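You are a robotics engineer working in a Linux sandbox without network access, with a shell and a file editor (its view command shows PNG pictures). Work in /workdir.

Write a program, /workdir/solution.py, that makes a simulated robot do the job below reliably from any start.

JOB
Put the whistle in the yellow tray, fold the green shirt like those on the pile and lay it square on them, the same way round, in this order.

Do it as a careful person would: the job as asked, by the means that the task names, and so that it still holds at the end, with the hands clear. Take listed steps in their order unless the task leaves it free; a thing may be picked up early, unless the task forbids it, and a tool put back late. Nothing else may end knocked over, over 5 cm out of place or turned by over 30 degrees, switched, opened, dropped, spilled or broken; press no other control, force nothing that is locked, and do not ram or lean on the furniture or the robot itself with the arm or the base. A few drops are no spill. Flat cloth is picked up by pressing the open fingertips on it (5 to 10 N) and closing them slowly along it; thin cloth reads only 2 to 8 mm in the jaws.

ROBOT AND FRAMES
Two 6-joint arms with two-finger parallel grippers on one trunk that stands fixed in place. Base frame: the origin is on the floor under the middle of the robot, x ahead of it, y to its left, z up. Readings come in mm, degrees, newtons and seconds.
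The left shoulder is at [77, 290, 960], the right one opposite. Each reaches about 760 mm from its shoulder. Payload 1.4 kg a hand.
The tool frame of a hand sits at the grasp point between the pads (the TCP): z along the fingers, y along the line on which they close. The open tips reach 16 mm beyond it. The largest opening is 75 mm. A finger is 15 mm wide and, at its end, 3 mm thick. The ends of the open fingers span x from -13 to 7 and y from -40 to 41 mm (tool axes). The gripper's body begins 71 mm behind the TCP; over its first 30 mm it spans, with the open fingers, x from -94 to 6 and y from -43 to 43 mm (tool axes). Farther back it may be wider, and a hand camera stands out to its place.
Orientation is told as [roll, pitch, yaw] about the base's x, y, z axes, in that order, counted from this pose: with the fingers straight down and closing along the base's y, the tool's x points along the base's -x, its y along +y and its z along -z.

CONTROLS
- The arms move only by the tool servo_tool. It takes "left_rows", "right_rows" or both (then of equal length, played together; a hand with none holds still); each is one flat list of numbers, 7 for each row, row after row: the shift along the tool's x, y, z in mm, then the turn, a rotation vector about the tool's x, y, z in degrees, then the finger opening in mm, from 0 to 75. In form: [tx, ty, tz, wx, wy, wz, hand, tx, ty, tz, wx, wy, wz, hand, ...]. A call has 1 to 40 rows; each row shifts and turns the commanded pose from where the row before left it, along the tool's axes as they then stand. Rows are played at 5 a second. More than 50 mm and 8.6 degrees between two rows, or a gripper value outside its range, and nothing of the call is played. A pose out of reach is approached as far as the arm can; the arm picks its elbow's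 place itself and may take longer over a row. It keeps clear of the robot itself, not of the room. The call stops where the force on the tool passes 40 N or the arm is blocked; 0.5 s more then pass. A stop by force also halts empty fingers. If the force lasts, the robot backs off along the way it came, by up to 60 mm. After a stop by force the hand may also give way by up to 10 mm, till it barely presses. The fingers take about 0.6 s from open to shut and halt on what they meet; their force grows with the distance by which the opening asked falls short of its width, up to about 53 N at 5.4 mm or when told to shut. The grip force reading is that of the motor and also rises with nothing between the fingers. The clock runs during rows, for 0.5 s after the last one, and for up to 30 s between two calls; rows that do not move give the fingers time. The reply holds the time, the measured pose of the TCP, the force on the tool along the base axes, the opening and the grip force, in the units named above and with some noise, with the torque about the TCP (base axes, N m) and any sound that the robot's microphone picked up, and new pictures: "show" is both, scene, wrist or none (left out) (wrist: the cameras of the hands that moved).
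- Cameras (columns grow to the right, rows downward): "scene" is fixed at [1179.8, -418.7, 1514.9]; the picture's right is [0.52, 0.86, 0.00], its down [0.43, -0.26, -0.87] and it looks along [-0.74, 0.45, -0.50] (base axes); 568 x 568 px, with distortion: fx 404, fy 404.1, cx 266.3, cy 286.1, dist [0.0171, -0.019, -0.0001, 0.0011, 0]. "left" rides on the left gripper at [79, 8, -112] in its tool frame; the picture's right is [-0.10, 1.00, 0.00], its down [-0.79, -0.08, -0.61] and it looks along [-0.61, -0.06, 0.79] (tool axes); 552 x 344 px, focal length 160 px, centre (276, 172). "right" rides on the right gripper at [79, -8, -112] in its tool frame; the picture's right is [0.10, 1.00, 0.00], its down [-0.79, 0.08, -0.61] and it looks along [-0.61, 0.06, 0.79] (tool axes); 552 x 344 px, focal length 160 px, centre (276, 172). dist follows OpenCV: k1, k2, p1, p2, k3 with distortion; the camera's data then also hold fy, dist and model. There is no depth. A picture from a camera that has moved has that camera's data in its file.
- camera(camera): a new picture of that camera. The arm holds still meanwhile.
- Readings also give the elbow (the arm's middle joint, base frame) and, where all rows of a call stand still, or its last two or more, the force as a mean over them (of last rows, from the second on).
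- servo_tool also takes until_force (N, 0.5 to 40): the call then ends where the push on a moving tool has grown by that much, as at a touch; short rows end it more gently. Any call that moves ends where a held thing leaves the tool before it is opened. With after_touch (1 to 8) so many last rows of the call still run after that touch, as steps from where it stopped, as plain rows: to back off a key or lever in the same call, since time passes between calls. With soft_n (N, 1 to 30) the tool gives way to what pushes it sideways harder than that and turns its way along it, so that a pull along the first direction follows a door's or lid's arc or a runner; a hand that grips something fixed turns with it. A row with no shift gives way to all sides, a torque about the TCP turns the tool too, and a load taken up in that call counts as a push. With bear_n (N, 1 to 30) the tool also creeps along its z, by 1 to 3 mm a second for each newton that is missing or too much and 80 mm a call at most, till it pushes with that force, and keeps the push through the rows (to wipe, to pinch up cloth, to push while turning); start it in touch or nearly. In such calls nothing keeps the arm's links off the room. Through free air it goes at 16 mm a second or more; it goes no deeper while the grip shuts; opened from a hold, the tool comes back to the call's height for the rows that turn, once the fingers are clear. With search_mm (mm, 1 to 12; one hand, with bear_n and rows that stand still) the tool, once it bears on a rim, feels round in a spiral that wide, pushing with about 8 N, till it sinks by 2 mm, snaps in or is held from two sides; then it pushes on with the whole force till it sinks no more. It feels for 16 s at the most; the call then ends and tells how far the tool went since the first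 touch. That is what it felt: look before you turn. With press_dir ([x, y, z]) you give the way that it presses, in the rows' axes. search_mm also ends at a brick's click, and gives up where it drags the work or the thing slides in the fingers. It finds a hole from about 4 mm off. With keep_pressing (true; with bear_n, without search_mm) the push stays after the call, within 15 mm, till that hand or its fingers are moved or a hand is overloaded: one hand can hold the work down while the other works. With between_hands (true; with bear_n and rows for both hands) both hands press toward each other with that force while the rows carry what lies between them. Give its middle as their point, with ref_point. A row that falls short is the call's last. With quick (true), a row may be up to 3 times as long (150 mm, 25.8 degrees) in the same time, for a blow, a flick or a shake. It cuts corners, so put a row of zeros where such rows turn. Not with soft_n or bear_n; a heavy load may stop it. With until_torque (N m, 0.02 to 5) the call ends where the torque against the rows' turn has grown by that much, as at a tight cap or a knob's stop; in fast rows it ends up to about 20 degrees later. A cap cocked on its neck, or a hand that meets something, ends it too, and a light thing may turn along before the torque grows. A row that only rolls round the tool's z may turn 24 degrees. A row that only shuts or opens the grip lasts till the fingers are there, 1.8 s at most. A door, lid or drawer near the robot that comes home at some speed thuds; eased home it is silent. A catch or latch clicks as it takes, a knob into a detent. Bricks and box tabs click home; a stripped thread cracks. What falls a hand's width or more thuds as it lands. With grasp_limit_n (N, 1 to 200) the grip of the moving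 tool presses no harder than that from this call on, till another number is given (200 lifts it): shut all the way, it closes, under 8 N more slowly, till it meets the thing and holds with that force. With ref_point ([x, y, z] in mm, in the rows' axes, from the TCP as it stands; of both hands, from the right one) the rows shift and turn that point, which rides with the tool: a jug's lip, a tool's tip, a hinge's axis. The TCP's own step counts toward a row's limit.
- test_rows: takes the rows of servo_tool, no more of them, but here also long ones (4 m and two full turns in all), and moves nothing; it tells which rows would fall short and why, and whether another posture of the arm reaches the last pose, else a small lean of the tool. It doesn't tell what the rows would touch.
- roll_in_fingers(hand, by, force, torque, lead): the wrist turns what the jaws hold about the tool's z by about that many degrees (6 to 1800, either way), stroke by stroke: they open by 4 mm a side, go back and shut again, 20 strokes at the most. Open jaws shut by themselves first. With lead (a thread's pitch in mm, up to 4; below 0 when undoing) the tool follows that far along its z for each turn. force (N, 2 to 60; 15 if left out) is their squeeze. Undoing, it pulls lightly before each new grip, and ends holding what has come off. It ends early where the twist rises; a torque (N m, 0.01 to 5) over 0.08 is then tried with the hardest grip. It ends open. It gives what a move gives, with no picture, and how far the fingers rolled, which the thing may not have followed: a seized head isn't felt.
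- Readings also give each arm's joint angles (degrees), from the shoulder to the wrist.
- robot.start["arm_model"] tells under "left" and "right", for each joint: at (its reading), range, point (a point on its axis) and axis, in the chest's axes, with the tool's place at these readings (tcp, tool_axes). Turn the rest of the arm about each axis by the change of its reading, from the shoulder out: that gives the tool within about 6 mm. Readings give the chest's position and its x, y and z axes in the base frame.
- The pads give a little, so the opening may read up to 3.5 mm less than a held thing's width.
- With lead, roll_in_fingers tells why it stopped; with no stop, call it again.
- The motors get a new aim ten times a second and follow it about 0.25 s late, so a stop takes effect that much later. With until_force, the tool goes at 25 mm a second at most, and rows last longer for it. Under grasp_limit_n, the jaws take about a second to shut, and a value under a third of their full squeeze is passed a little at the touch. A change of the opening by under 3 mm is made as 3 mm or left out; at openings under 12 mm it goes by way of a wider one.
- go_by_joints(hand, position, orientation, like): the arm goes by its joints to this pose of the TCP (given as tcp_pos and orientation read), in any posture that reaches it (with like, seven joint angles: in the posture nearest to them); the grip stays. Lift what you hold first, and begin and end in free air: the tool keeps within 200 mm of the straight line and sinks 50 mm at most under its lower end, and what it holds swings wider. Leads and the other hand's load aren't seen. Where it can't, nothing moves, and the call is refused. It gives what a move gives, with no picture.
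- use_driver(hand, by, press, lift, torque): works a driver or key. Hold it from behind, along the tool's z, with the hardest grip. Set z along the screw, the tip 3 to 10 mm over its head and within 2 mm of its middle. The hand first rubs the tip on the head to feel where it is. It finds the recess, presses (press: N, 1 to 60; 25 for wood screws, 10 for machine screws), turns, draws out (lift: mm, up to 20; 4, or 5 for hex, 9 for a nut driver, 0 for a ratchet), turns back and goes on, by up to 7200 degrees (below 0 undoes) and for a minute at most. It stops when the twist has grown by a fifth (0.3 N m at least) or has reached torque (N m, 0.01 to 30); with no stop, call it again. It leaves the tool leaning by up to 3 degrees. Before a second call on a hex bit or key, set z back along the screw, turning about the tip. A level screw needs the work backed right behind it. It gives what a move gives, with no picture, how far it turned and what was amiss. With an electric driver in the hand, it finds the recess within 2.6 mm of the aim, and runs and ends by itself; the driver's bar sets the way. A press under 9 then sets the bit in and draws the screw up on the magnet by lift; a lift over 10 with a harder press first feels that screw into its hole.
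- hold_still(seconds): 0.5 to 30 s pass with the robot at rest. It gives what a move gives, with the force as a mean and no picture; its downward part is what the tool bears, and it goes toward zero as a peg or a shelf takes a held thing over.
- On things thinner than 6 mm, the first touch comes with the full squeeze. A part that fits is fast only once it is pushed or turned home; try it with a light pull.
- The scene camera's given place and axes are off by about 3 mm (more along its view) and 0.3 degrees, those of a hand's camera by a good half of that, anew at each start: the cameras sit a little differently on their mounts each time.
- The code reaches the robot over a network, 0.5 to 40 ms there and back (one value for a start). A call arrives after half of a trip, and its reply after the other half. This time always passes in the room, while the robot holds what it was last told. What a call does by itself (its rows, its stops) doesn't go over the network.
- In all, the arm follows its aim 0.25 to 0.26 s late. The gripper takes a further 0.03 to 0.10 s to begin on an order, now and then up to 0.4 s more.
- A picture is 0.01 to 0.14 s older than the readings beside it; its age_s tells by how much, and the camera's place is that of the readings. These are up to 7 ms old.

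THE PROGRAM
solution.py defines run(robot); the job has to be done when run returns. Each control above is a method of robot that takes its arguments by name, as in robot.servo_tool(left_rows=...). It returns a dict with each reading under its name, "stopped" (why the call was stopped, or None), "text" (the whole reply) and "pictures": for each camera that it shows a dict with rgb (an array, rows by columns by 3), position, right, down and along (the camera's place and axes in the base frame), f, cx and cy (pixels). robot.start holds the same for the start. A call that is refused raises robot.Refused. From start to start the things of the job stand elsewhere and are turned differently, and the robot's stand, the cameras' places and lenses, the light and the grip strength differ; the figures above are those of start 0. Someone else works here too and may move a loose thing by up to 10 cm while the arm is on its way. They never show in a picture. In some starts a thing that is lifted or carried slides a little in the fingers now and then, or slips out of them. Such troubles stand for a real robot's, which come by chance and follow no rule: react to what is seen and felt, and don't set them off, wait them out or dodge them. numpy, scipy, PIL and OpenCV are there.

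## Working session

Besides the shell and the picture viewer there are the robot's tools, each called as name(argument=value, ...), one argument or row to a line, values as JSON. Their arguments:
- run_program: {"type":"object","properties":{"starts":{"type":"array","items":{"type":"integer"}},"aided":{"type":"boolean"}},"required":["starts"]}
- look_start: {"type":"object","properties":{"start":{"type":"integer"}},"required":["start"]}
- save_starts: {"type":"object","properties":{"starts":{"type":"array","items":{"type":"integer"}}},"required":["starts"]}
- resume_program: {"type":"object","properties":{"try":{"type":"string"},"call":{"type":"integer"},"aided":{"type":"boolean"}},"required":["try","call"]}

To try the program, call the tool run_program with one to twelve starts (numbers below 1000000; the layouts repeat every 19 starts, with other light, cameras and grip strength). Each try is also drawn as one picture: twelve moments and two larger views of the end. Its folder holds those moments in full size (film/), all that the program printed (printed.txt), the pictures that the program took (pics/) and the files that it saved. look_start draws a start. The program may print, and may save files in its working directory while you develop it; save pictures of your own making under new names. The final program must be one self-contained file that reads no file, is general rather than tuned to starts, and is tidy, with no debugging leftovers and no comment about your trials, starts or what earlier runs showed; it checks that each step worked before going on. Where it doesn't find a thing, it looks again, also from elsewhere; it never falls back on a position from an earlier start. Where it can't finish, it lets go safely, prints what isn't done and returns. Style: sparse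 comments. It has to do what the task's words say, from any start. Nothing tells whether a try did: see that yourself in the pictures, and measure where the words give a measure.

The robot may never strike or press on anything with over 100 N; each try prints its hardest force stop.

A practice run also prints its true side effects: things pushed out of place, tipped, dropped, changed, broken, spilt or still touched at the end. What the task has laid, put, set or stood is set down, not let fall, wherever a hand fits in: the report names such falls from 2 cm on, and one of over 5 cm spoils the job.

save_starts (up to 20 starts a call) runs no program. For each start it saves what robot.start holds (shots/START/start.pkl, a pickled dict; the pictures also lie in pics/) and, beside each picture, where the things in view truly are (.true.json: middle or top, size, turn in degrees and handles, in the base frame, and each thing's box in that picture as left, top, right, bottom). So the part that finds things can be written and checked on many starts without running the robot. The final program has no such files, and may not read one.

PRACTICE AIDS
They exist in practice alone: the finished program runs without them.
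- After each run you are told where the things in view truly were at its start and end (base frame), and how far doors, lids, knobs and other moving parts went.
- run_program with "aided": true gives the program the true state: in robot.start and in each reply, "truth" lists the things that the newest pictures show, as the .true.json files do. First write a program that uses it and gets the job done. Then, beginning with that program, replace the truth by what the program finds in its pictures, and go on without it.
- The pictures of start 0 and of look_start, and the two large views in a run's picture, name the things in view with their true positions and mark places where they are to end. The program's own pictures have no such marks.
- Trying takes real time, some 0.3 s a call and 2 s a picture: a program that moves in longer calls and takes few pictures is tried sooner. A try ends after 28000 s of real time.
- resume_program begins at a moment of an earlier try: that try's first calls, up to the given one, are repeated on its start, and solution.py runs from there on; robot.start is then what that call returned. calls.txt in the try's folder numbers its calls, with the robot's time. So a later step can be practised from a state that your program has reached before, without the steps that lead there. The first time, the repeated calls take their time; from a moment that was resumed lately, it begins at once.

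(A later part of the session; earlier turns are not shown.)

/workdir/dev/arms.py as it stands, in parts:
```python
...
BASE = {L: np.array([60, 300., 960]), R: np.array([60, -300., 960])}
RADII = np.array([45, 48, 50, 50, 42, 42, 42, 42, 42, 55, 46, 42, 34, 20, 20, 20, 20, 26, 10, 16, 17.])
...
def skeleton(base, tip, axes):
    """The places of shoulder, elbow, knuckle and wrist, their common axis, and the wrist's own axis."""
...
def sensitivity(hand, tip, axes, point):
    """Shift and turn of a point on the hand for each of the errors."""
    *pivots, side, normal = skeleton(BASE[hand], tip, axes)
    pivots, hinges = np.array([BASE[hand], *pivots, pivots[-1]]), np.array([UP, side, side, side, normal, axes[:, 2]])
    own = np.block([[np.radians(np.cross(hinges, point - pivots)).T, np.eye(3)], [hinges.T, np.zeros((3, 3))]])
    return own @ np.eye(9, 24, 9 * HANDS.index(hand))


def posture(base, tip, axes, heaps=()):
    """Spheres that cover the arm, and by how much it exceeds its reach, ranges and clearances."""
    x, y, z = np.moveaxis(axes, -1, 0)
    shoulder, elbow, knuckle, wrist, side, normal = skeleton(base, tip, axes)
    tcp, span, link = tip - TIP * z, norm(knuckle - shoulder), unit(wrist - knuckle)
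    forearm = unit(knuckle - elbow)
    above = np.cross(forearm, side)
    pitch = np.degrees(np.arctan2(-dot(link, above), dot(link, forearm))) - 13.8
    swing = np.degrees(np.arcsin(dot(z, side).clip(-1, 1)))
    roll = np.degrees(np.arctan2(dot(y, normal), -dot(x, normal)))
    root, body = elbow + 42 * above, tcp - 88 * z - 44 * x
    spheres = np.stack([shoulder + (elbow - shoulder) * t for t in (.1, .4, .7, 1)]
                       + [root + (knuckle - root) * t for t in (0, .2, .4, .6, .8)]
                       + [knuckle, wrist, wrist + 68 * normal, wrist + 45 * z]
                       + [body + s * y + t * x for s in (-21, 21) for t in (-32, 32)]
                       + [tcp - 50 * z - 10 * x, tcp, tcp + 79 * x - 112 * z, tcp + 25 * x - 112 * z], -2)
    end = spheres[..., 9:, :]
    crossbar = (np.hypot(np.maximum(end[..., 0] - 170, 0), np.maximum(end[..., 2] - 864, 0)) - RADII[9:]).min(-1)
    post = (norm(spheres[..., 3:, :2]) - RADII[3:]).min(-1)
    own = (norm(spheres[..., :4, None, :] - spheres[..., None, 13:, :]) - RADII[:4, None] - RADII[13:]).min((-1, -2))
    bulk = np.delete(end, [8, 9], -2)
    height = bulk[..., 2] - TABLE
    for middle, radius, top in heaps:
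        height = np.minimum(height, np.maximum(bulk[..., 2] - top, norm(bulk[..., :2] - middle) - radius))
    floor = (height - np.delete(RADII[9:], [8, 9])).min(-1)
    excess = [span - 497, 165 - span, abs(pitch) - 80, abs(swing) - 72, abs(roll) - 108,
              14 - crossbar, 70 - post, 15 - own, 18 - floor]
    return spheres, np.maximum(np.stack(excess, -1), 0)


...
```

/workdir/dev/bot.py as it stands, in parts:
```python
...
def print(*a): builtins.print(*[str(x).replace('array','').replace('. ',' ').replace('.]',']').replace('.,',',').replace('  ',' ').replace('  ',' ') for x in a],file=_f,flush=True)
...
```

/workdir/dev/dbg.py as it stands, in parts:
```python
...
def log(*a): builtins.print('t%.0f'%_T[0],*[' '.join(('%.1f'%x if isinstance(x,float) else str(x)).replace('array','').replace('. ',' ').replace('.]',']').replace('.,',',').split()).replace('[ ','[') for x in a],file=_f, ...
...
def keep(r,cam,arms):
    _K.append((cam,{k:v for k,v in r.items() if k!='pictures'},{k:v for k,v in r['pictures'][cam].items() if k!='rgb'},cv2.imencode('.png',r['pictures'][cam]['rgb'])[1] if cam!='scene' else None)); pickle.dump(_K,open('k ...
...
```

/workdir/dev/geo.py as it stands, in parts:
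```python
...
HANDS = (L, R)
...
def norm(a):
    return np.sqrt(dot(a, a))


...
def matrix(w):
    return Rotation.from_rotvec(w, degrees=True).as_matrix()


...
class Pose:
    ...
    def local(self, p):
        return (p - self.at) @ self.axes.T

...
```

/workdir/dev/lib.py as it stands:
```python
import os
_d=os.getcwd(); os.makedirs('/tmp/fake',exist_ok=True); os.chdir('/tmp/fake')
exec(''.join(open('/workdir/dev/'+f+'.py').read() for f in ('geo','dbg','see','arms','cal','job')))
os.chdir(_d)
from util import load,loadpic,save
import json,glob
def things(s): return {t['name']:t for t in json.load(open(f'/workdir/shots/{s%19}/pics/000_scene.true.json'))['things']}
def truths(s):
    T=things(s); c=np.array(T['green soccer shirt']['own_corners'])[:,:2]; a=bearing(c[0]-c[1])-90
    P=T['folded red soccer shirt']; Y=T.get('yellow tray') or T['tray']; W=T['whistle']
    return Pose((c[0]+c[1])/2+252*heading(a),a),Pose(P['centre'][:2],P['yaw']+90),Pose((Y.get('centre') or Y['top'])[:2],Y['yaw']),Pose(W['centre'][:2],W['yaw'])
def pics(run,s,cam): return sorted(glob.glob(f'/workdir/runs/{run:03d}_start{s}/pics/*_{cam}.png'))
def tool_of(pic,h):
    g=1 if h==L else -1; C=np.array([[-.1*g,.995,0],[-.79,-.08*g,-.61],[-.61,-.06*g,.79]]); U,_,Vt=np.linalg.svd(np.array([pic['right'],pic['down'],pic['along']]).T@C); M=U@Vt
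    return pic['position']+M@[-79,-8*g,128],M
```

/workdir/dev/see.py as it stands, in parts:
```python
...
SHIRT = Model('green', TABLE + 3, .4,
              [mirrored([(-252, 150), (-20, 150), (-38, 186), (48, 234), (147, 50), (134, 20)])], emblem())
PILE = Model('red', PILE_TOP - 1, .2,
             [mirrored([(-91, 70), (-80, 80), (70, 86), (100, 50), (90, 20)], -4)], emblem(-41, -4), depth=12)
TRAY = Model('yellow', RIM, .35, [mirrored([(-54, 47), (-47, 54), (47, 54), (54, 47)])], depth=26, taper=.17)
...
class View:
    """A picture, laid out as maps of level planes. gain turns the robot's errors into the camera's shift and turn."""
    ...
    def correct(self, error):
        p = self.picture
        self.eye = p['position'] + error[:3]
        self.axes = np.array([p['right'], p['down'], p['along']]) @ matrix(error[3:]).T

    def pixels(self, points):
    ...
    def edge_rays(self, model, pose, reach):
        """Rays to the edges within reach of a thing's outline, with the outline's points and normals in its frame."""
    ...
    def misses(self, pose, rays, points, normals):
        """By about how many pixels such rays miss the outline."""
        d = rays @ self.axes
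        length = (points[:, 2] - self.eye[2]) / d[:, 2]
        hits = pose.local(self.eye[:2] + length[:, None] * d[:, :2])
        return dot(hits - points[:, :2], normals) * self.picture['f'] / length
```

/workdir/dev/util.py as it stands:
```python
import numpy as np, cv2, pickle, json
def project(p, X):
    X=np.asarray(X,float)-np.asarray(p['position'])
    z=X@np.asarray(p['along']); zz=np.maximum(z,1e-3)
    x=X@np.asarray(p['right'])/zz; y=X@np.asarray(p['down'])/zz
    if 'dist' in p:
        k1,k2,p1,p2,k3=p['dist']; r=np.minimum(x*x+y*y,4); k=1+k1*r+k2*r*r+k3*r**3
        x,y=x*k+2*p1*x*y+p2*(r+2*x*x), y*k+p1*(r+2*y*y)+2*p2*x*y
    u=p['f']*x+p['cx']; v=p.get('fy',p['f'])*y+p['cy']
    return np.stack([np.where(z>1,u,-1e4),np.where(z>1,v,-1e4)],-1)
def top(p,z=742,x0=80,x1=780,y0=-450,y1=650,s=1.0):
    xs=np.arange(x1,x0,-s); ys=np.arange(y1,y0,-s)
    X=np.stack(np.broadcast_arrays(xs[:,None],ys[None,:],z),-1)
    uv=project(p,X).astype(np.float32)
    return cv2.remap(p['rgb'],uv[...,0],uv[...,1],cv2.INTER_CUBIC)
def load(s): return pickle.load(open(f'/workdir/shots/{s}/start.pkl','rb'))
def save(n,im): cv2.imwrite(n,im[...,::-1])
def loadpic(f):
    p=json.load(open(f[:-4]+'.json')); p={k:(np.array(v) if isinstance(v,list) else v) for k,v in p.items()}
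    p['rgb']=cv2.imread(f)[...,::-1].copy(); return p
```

View /workdir/runs/015_start33/film.png

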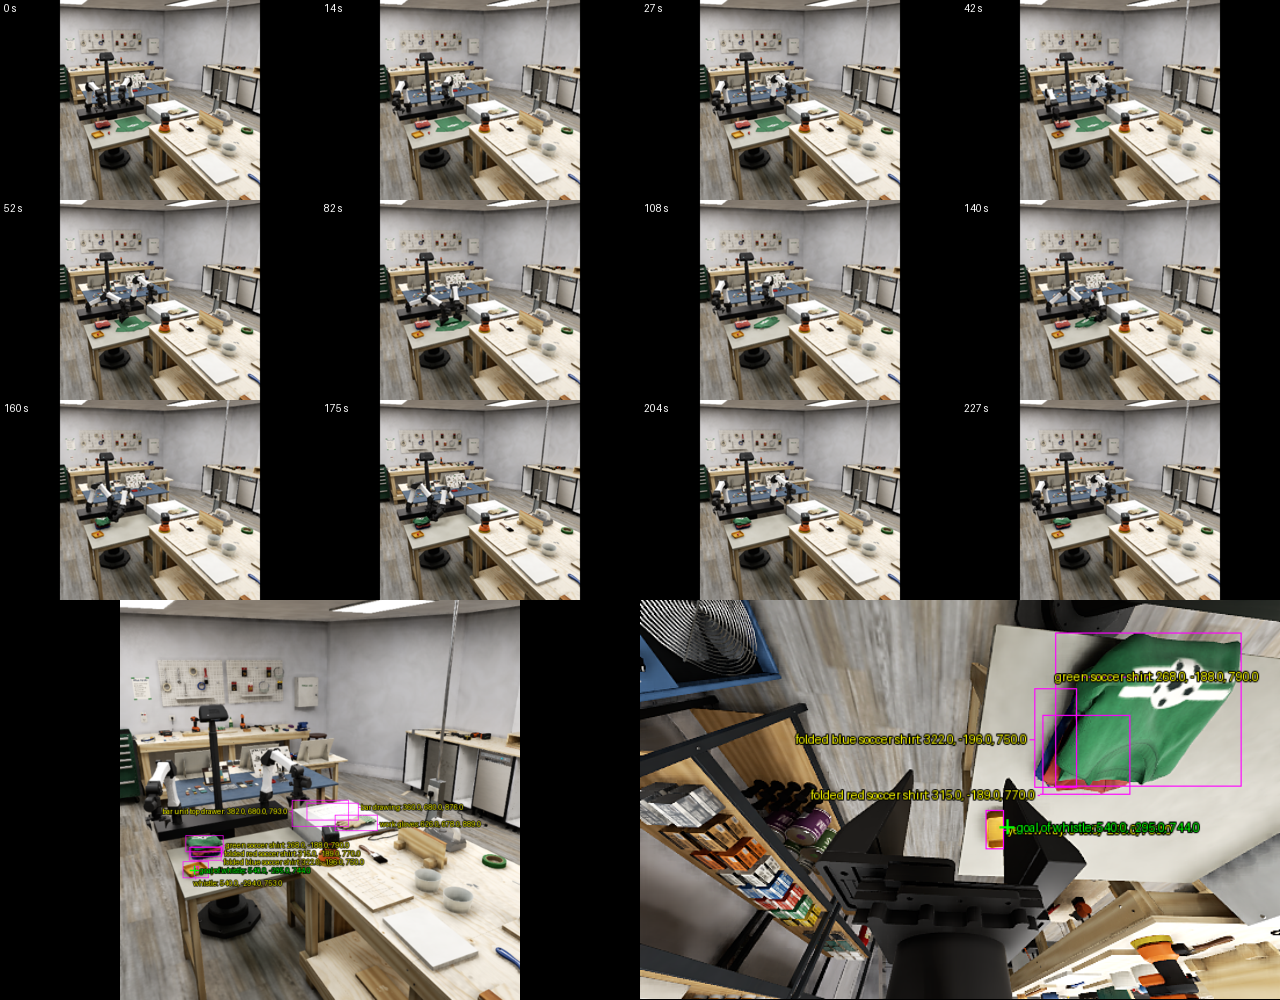

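```bash
cd /workdir/dev; cat > /tmp/i.py <<'EOF'
exec(open('lib.py').read())
import pickle
rows=[]
for s in [28,33,46,40]:
    K=pickle.load(open(f'/workdir/runs/015_start{s}/keep.pkl','rb'))
    i=next(i for i in range(len(K)-1) if K[i][0]==L and K[i+1][0]==R and K[i][1]['left_gripper_width']<15)
    ims=[cv2.imdecode(K[j][3],1) for j in (i,i+1)]
    a=cv2.imread(f'/workdir/runs/015_start{s}/lay0.png')[...,::-1]
    rows.append(np.hstack(ims+[cv2.resize(a,(344,344))]))
save('t.png',np.vstack(rows))
EOF
python - < /tmp/i.py
```

```text
Traceback (most recent call last):
  File "<stdin>", line 6, in <module>
  File "<stdin>", line 6, in <genexpr>
KeyError: 'left_gripper_width'
```

View /workdir/dev/t.png

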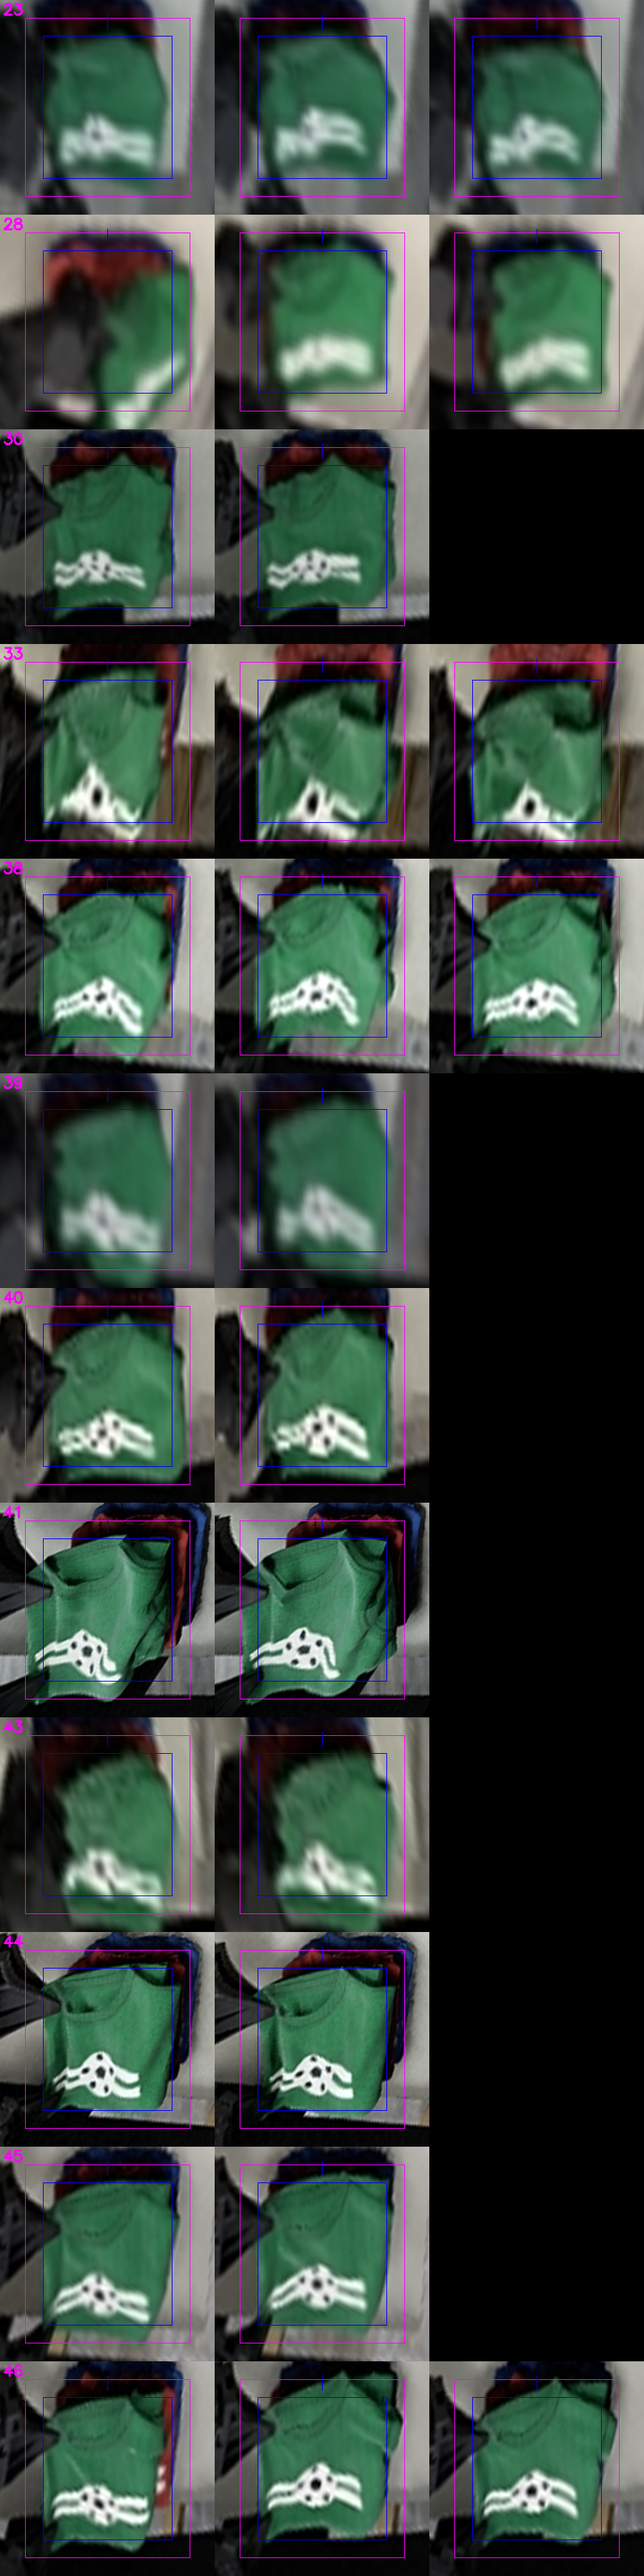

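```bash
cd /workdir/dev; cat > /tmp/i.py <<'EOF'
exec(open('lib.py').read())
import pickle
rows=[]
for s in [28,33,46,40]:
    K=pickle.load(open(f'/workdir/runs/015_start{s}/keep.pkl','rb'))
    i=next(i for i in range(len(K)-1) if K[i][0]==L and K[i+1][0]==R)
    ims=[cv2.imdecode(K[j][3],1) for j in (i,i+1)]
    rows.append(np.hstack(ims))
print(K[0][1].keys())
save('t.png',np.vstack(rows))
EOF
python - < /tmp/i.py
```

```text
dict_keys(['stopped', 'text', 'taken', 'truth'])
```

View /workdir/dev/t.png

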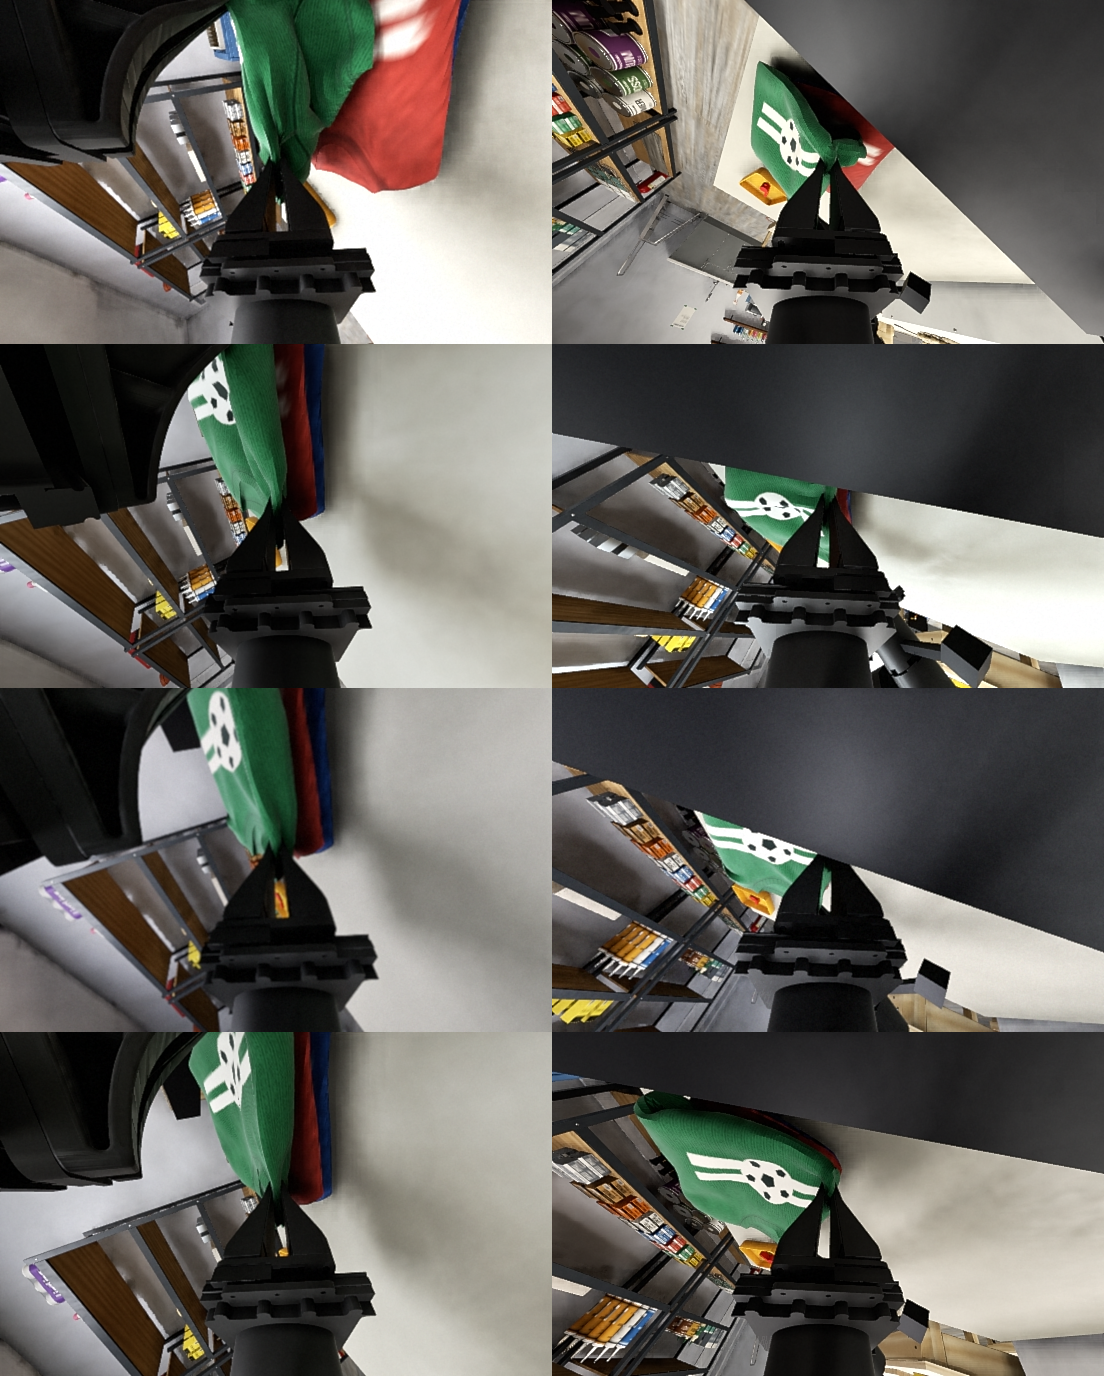

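```bash
cd /workdir/dev; sed -n 66,82p ../runs/015_start28/calls.txt | cut -c1-260; grep calib ../runs/015_start28/log.txt; grep -h calib ../runs/015_*/log.txt | cut -c10-; cat > /tmp/i.py <<'EOF'
exec(open('lib.py').read())
import pickle
K=pickle.load(open(f'/workdir/runs/015_start28/keep.pkl','rb'))
i=next(i for i in range(len(K)-1) if K[i][0]==L and K[i+1][0]==R)
e=np.array([float(x) for x in open('/workdir/runs/015_start28/log.txt').read().split('calib [')[1].split(']')[0].split()])/10
np.set_printoptions(precision=0)
for j,h in ((i,L),(i+1,R)):
    tip,M=tool_of(K[j][2],h); d=sensitivity(h,tip,M,tip)@e; k=9*HANDS.index(h)
    print(h,tip,d)
    for nm,b,t,A in (('read',BASE[h],tip,M),('read+b',BASE[h]+e[k+6:k+9],tip+e[k+6:k+9],M),('true',BASE[h]+e[k+6:k+9],tip+d[:3],matrix(d[3:])@M)):
        sp,ex=posture(b,t,A); end=sp[9:]
        print(nm,ex,'crossbar',(np.hypot(np.maximum(end[:,0]-170,0),np.maximum(end[:,2]-864,0))-RADII[9:]),'post',(norm(sp[3:,:2])-RADII[3:]).min())
EOF
python - < /tmp/i.py
```

```text
66 151.6 s camera
67 156.1 s servo_tool
68 157.2 s servo_tool
69 162.2 s servo_tool
70 166.3 s servo_tool
71 166.3 s camera
72 171.2 s servo_tool
73 172.3 s servo_tool
74 177.2 s servo_tool
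75 181.1 s servo_tool
76 181.1 s camera
77 182.7 s servo_tool
78 184.2 s servo_tool
79 185.4 s servo_tool
80 188.4 s servo_tool
81 188.4 s camera
82 195.3 s servo_tool
t21 calib [-4 5 1 36 32 -11 204 -53 27 4 15 3 63 11 -7 330 -66 27 22 12 14 1 -1 0] 203 126 160 145 247
 [0 2 -3 -20 22 -16 -61 -57 43 2 8 -6 -51 6 -4 -208 -10 84 17 7 7 -1 0 -0] 192 126 169 125 263
 [-1 1 -3 -17 20 -17 -50 -44 44 3 7 -7 -51 8 -6 -209 -18 74 18 8 8 -1 0 -1] 176 142 169 127 267
 [-4 5 1 36 32 -11 204 -53 27 4 15 3 63 11 -7 330 -66 27 22 12 14 1 -1 0] 203 126 160 145 247
 [3 -1 1 10 -1 7 133 3 10 8 9 1 26 -34 -10 155 54 43 -12 16 -9 -1 1 -2] 176 120 170 131 297
 [-5 -2 2 10 24 27 120 -64 37 4 7 -1 -6 -18 -3 15 39 58 -2 8 -4 -1 1 -1] 196 137 182 131 254
 [-1 -1 -0 12 -3 -16 109 23 44 5 8 -1 10 -5 10 79 -19 79 5 19 6 -2 0 -4] 198 138 189 133 297
 [-4 3 -1 9 4 -36 71 43 44 4 12 -5 -19 -2 -19 -75 5 72 28 10 11 -1 -1 -0] 254 119 160 140 260
 [-5 2 1 5 27 4 97 -63 39 5 11 1 17 -23 -31 120 72 60 -9 13 0 -1 0 -2] 195 105 165 133 278
 [3 -1 -3 -20 -3 20 -29 -24 13 2 12 2 28 23 -48 183 -44 52 -17 26 25 -1 1 -0] 214 127 183 118 167
 [-1 6 1 42 22 -48 230 -20 36 0 8 -5 -29 6 20 -113 -29 65 17 6 -6 -2 -1 -1] 189 133 163 137 216
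 [-9 2 3 41 16 21 242 -18 44 3 10 1 4 -5 -16 81 14 67 6 10 28 -0 1 -2] 200 136 175 114 234
 [-1 7 4 33 -12 -4 219 31 34 1 7 3 29 11 -12 199 -18 73 -7 21 -3 -2 -0 -3] 204 142 175 148 296
 [1 1 -2 6 3 -33 75 13 17 1 10 -0 7 0 1 82 -12 60 -6 16 5 -1 1 -3] 203 133 153 132 290
left [315. -64. 871.] [ 19.  -1. -14.   4.   3.   3.]
read [0. 0. 0. 0. 0. 0. 0. 0. 0.] crossbar [133. 154. 215. 161. 208. 148. 199. 136. 130. 135.  70. 113.] post 219.0663377500993
read+b [0. 0. 0. 0. 0. 0. 0. 0. 0.] crossbar [150. 174. 234. 181. 228. 168. 219. 156. 150. 155.  87. 132.] post 238.13015981220428
true [0. 0. 0. 0. 0. 0. 0. 0. 0.] crossbar [148. 168. 228. 175. 223. 162. 213. 150. 146. 153.  82. 127.] post 234.748374509906
right [196. -65. 864.] [ 16. -35.  -5.  -7.   4.   1.]
read [0. 0. 0. 0. 0. 0. 0. 0. 0.] crossbar [203. 138. 154. 109. 118.  86. 103.  78.  40.  15.  83.  97.] post 119.64328424002989
read+b [0. 0. 0. 0. 0. 0. 0. 0. 0.] crossbar [207. 144. 163. 118. 138.  97. 120.  83.  55.  46.  85.  99.] post 151.79316525215174
true [0. 0. 0. 0. 0. 0. 0. 0. 0.] crossbar [197. 132. 142. 105. 120.  87.  99.  72.  41.  28.  89.  96.] post 151.38803399313664
```

```bash
cd /workdir/dev; cat > /tmp/i.py <<'EOF'
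exec(open('lib.py').read())
import pickle
rows=[]
for s in [41,45,28,44]:
    K=[k for k in pickle.load(open(f'/workdir/runs/015_start{s}/keep.pkl','rb')) if k[0]!='scene']
    rows.append(np.hstack([cv2.imdecode(K[j][3],1) for j in (4,5)]))
save('t.png',np.vstack(rows))
EOF
python - < /tmp/i.py; grep -hE "in tray|grasped|seen|whistle" ../runs/015_start{28,30,33,38,39,40,43,44,45,46}/log.txt | sed 's/^t[0-9]* //' | paste - - - - | cut -c1-220;  grep -h again ../runs/015_start{23,33}/log.txt
```

```text
whistle (517 27 27d f0.57)	seen (525 36 25d f0.86)	grasped [525 34 743] 21.8	in tray? (533 -110 77d f0.80) (576 -100 77d f0.59) [([-2, 9]), ([23, -20])]
whistle (590 10 -3d f0.76)	seen (583 11 -1d f0.88)	grasped [593 11 744] 22.0	in tray? (542 -162 12d f0.91) (554 -160 12d f0.76) [([-21, -1]), ([17, 4])]
whistle (557 -167 -12d f0.68)	seen (544 -170 -11d f0.86)	grasped [549 -172 743] 22.0	in tray? (543 -290 13d f0.82) (542 -298 12d f0.60) [([-13, 9]), ([23, -3])]
whistle (580 -120 -161d f0.76)	seen (583 -116 -152d f0.78)	grasped [579 -121 744] 21.8	in tray? (573 -220 3d f0.89) (578 -222 4d f0.56) [([24, 12]), ([-11, -3])]
whistle (586 -90 -26d f0.61)	seen (588 -90 -38d f0.89)	grasped [589 -90 743] 21.6	in tray? (515 -235 -1d f0.73) (514 -238 -4d f0.66) [([-12, 19]), ([11, -11])]
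whistle (498 -22 -115d f0.63)	seen (496 -14 -109d f0.82)	grasped [495 -21 746] 18.6	in tray? (578 -148 17d f0.87) (572 -148 17d f0.49) [([28, 14]), ([-4, -7])]
whistle (583 -101 -106d f0.58)	seen (589 -98 -95d f0.70)	grasped [588 -104 747] 6.3	in tray? (551 -241 5d f0.82) (552 -242 4d f0.56) [([23, 33]), ([5, -0])]
whistle (407 -73 -150d f0.77)	seen (402 -64 -142d f0.82)	grasped [396 -69 745] 21.5	in tray? (586 -145 63d f0.91) (586 -146 63d f0.52) [([19, -16]), ([-12, 5])]
whistle (490 -166 -84d f0.73)	seen (493 -166 -86d f0.76)	grasped [489 -170 744] 21.8	in tray? (605 -303 11d f0.92) (610 -300 11d f0.59) [([14, 13]), ([-16, -11])]
whistle (556 -66 -6d f0.81)	seen (552 -64 -2d f0.87)	grasped [559 -65 746] 21.8	in tray? (561 -274 -0d f0.92) (558 -276 1d f0.58) [([-15, 1]), ([23, 3])]
t39 again yellow (576 -320 7d f0.73) (580 -312 6d f0.64)
t51 again green (473 167 8d f0.65) (476 170 8d f0.65)
t51 again red (356 -231 5d f0.42) (368 -222 9d f0.39)
t86 again green (471 168 8d f0.66) (474 170 8d f0.65)
t86 again red (355 -232 6d f0.43) (366 -222 9d f0.41)
t176 again red (355 -232 6d f0.43) (366 -224 9d f0.41)
t37 again yellow (543 -290 13d f0.82) (552 -292 13d f0.70)
t51 again green (487 147 3d f0.67) (488 148 4d f0.63)
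t51 again red (318 -184 1d f0.45) (326 -184 -5d f0.44)
t148 again red (318 -184 1d f0.45) (326 -184 -2d f0.45)
```

View /workdir/dev/t.png

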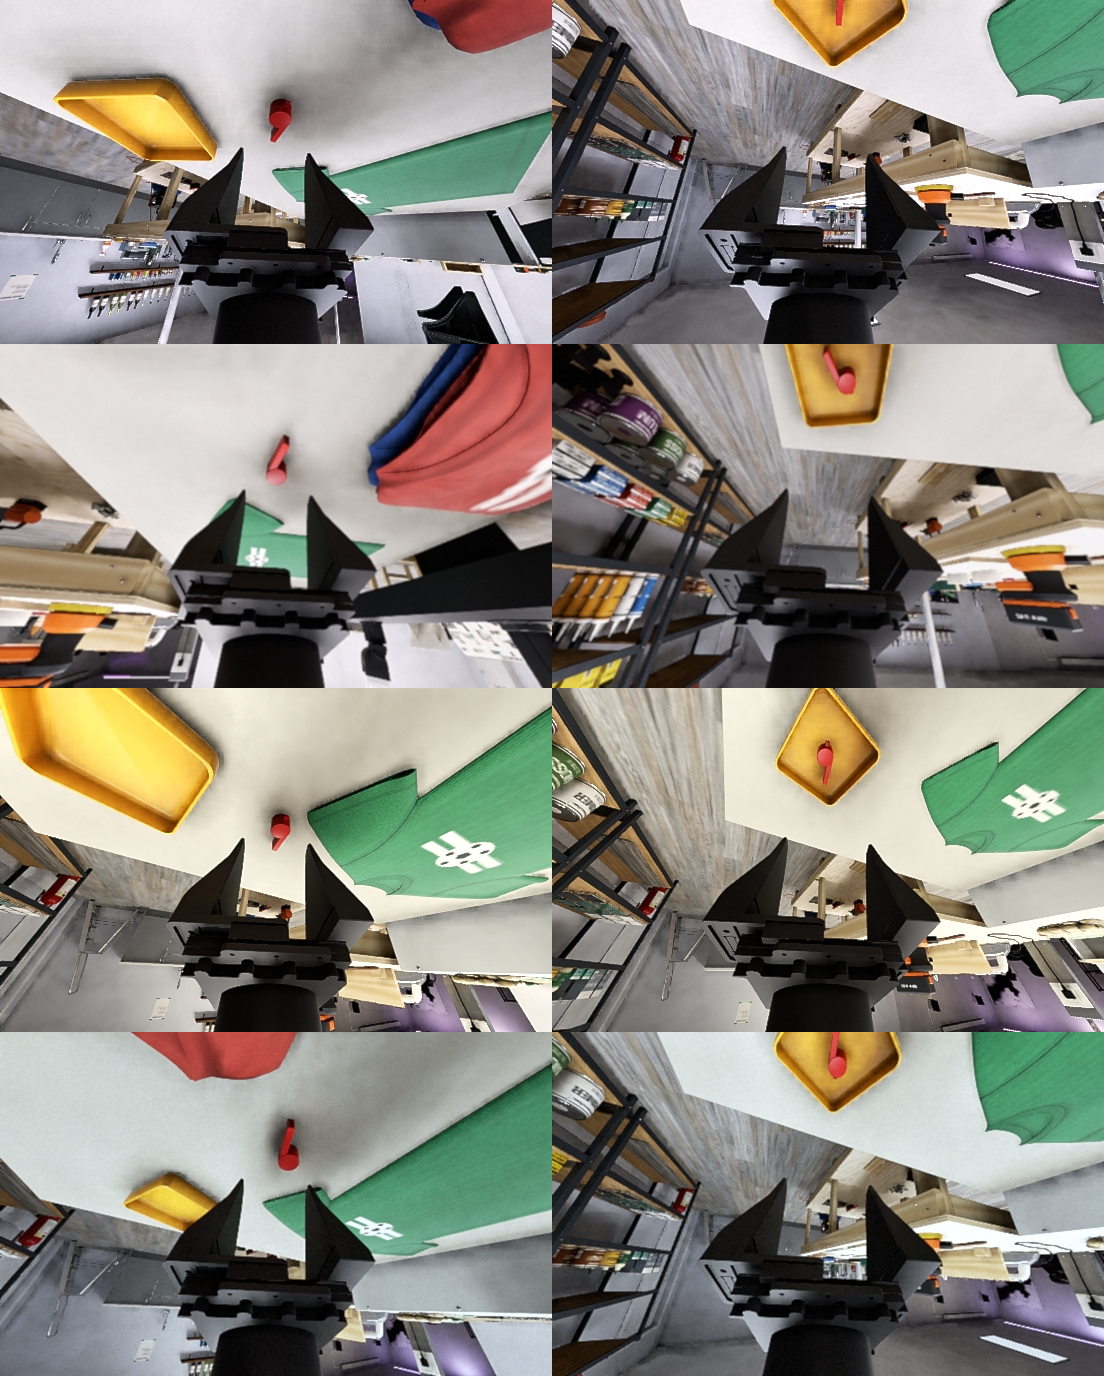

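```bash
cd /workdir/dev; cat > /tmp/i.py <<'EOF'
exec(open('lib.py').read())
import pickle
for s in [28,30,45]:
    K=[k for k in pickle.load(open(f'/workdir/runs/015_start{s}/keep.pkl','rb')) if k[0]!='scene']
    e=np.array([float(x) for x in open(f'/workdir/runs/015_start{s}/log.txt').read().split('calib [')[1].split(']')[0].split()])/10
    T=dict(zip((SHIRT,PILE,TRAY),truths(s)))
    for j in (0,1,4,5):
        h=K[j][0]; p=dict(K[j][2],rgb=cv2.imdecode(K[j][3],1)); tip,M=tool_of(p,h)
        v=View(p,sensitivity(h,tip,M,p['position']),e); pred=v.gain@e; x=pred.copy()
        for reach in (60,40,24,12,6):
            v.correct(x); F=[(m,v.edge_rays(m,q,reach)) for m,q in T.items()]
            def f(x): v.correct(x); return np.r_[np.concatenate([v.misses(T[m],*r) for m,r in F]),(x-pred)/[15,15,15,3,3,3]]
            r=least_squares(f,x,loss='cauchy',f_scale=reach/8); x=r.x
        sk=skeleton(BASE[h],tip,M)
        print(s,j,h,tip,M[:,2]*100,'span %.0f'%norm(sk[2]-sk[0]),'pred',pred,'diff',(x-pred).round(1).tolist(),(abs(r.fun)<1.5).sum(),len(r.fun))
EOF
python - < /tmp/i.py; grep -n "camera" ../runs/015_start28/calls.txt | head -14 | tr '\n' ' '; ls ../runs/015_start28/pics | head -40 | tr '\n' ' '
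```

```text
28 0 right [ 296.  -70. 1014.] [ 20.   7. -98.] span 420 pred [ 27. -11.  -1.  -6.   6.   1.] diff [0.0, -6.5, -0.6, 0.8, 0.6, -0.3] 218 230
28 1 right [301. 235. 898.] [ 31.  45. -84.] span 498 pred [ 22. -24.  -6.  -7.   4.   2.] diff [-1.2, -2.0, -2.7, -0.1, 0.0, -0.6] 136 154
28 4 right [512.  47. 810.] [ 39.  20. -90.] span 488 pred [ 14. -18.  -3.  -5.   7.   2.] diff [-12.5, -1.0, 0.1, -0.1, -1.8, -1.7] 89 105
28 5 right [562. -83. 949.] [ 44.  19. -88.] span 501 pred [ 16. -11.  -4.  -3.   8.   2.] diff [-20.7, -6.5, -13.1, -1.6, 3.4, -1.1] 130 147
30 0 right [ 342.  -79. 1009.] [ 22.  -1. -98.] span 449 pred [15.  4.  9. -5. -0.  1.] diff [0.3, -6.6, 0.7, 0.6, 0.3, 0.3] 191 203
30 1 right [299. 244. 899.] [ 31.  48. -82.] span 496 pred [11. -2. -3. -5. -2. -0.] diff [-9.5, -1.1, -2.6, -0.4, -0.6, -0.3] 130 137
30 4 right [584.  16. 802.] [ 61.   5. -79.] span 485 pred [ 6.  0. -5. -5.  1. -0.] diff [-15.4, 8.1, 10.1, -1.8, -0.1, -2.6] 37 47
30 5 right [ 567. -151.  928.] [ 37.  16. -92.] span 498 pred [ 9.  4.  1. -4.  3.  0.] diff [-24.4, -1.0, 1.7, -0.7, -1.3, -0.6] 110 116
45 0 right [ 331. -244. 1010.] [ 21.   3. -98.] span 369 pred [18. -2.  2. -1.  4.  1.] diff [5.0, 2.5, 1.8, -0.1, 1.1, 0.5] 205 219
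45 1 right [297.  90. 898.] [ 17.  17. -97.] span 463 pred [16. -9.  7. -3.  3.  2.] diff [-2.7, -1.2, -1.7, 0.0, -0.3, 0.0] 147 160
45 4 right [ 490. -165.  793.] [  3.  30. -95.] span 418 pred [12. -2. -1. -0.  4.  1.] diff [1.3, 14.2, 5.3, -2.4, 0.3, 1.3] 72 75
45 5 right [ 628. -306.  924.] [ 52.  -2. -85.] span 496 pred [11. -3.  3.  0.  4.  2.] diff [-4.0, -6.8, 2.5, 0.6, 1.3, -0.1] 53 58
2:2 2.7 s camera 4:4 7.8 s camera 6:6 10.8 s camera 8:8 15.4 s camera 10:10 17.7 s camera 12:12 21.0 s camera 14:14 29.4 s camera 16:16 33.3 s camera 21:21 41.0 s camera 28:28 48.8 s camera 30:30 52.8 s camera 31:31 53.5 s camera 47:47 105.1 s camera 60:60 141.3 s camera 000_left.json 000_left.png 000_right.json 000_right.png 000_scene.json 000_scene.png 002_scene.json 002_scene.png 005_right.json 005_right.png 007_right.json 007_right.png 010_left.json 010_left.png 012_left.json 012_left.png 015_scene.json 015_scene.png 018_scene.json 018_scene.png 020_right.json 020_right.png 027_scene.json 027_scene.png 035_right.json 035_right.png 038_scene.json 038_scene.png 039_scene.json 039_scene.png 061_left.json 061_left.png 078_scene.json 078_scene.png 083_scene.json 083_scene.png 084_left.json 084_left.png 085_right.json 085_right.png 
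```

```bash
cd /workdir/dev; cat > /tmp/i.py <<'EOF'
exec(open('lib.py').read())
import pickle
out=[]
for r in sorted(glob.glob('/workdir/runs/01[235]_start*')):
    s=int(r.split('start')[-1]); p=loadpic(r+'/pics/000_scene.png'); P=truths(s)[1]
    d=P.local(p['position'][:2])/(p['position'][2]-800); out.append((s,round(d[0],1),round(d[1],1),round(norm(p['position']-P(0,0,800))/p['f'],1)))
print(' '.join(str(tuple(map(float,o))) for o in sorted(set(out))))
rows=[]
for s in [41,44,38,30]:
    F=pics(15,s,'scene'); ims=[]
    for f in (F[-3],F[-1]):
        v=View(loadpic(f)); c=v.pixels(truths(s)[1](0,0,790)); w=int(170*v.picture['f']/norm(v.eye-truths(s)[1](0,0,790)))
        im=cv2.getRectSubPix(v.picture['rgb'],(2*w,int(1.3*w)),(float(c[0]),float(c[1]))); ims.append(cv2.resize(im,(500,325),interpolation=cv2.INTER_CUBIC))
    rows.append(np.hstack(ims))
save('t.png',np.vstack(rows))
EOF
python - < /tmp/i.py
```

```text
(0.0, 1.2, -0.5, 2.9) (2.0, 0.9, -0.5, 2.6) (5.0, 0.9, -0.6, 2.0) (8.0, 0.4, -0.7, 3.3) (10.0, 0.7, -0.1, 4.4) (11.0, 1.6, -0.5, 3.0) (16.0, 1.3, -0.3, 4.0) (18.0, 1.4, -0.6, 2.5) (20.0, 1.1, -0.1, 4.9) (22.0, 1.4, -0.0, 4.0) (23.0, 1.3, 0.6, 7.3) (25.0, 1.6, 0.0, 4.2) (26.0, 1.8, -0.4, 3.8) (28.0, 0.9, 0.2, 7.6) (30.0, 1.0, -0.0, 4.3) (31.0, 0.9, -0.5, 2.6) (32.0, 1.2, -0.9, 2.1) (33.0, 2.2, -0.5, 4.5) (34.0, 1.9, 0.3, 4.2) (36.0, 0.8, -0.8, 2.6) (38.0, 1.4, -0.3, 4.3) (39.0, 1.5, 0.4, 6.7) (40.0, 1.6, 0.1, 4.6) (41.0, 1.4, -1.1, 1.6) (43.0, 1.8, 0.7, 6.4) (44.0, 1.0, -0.7, 2.1) (45.0, 1.3, -0.2, 3.8) (46.0, 1.2, -0.2, 3.5)
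```

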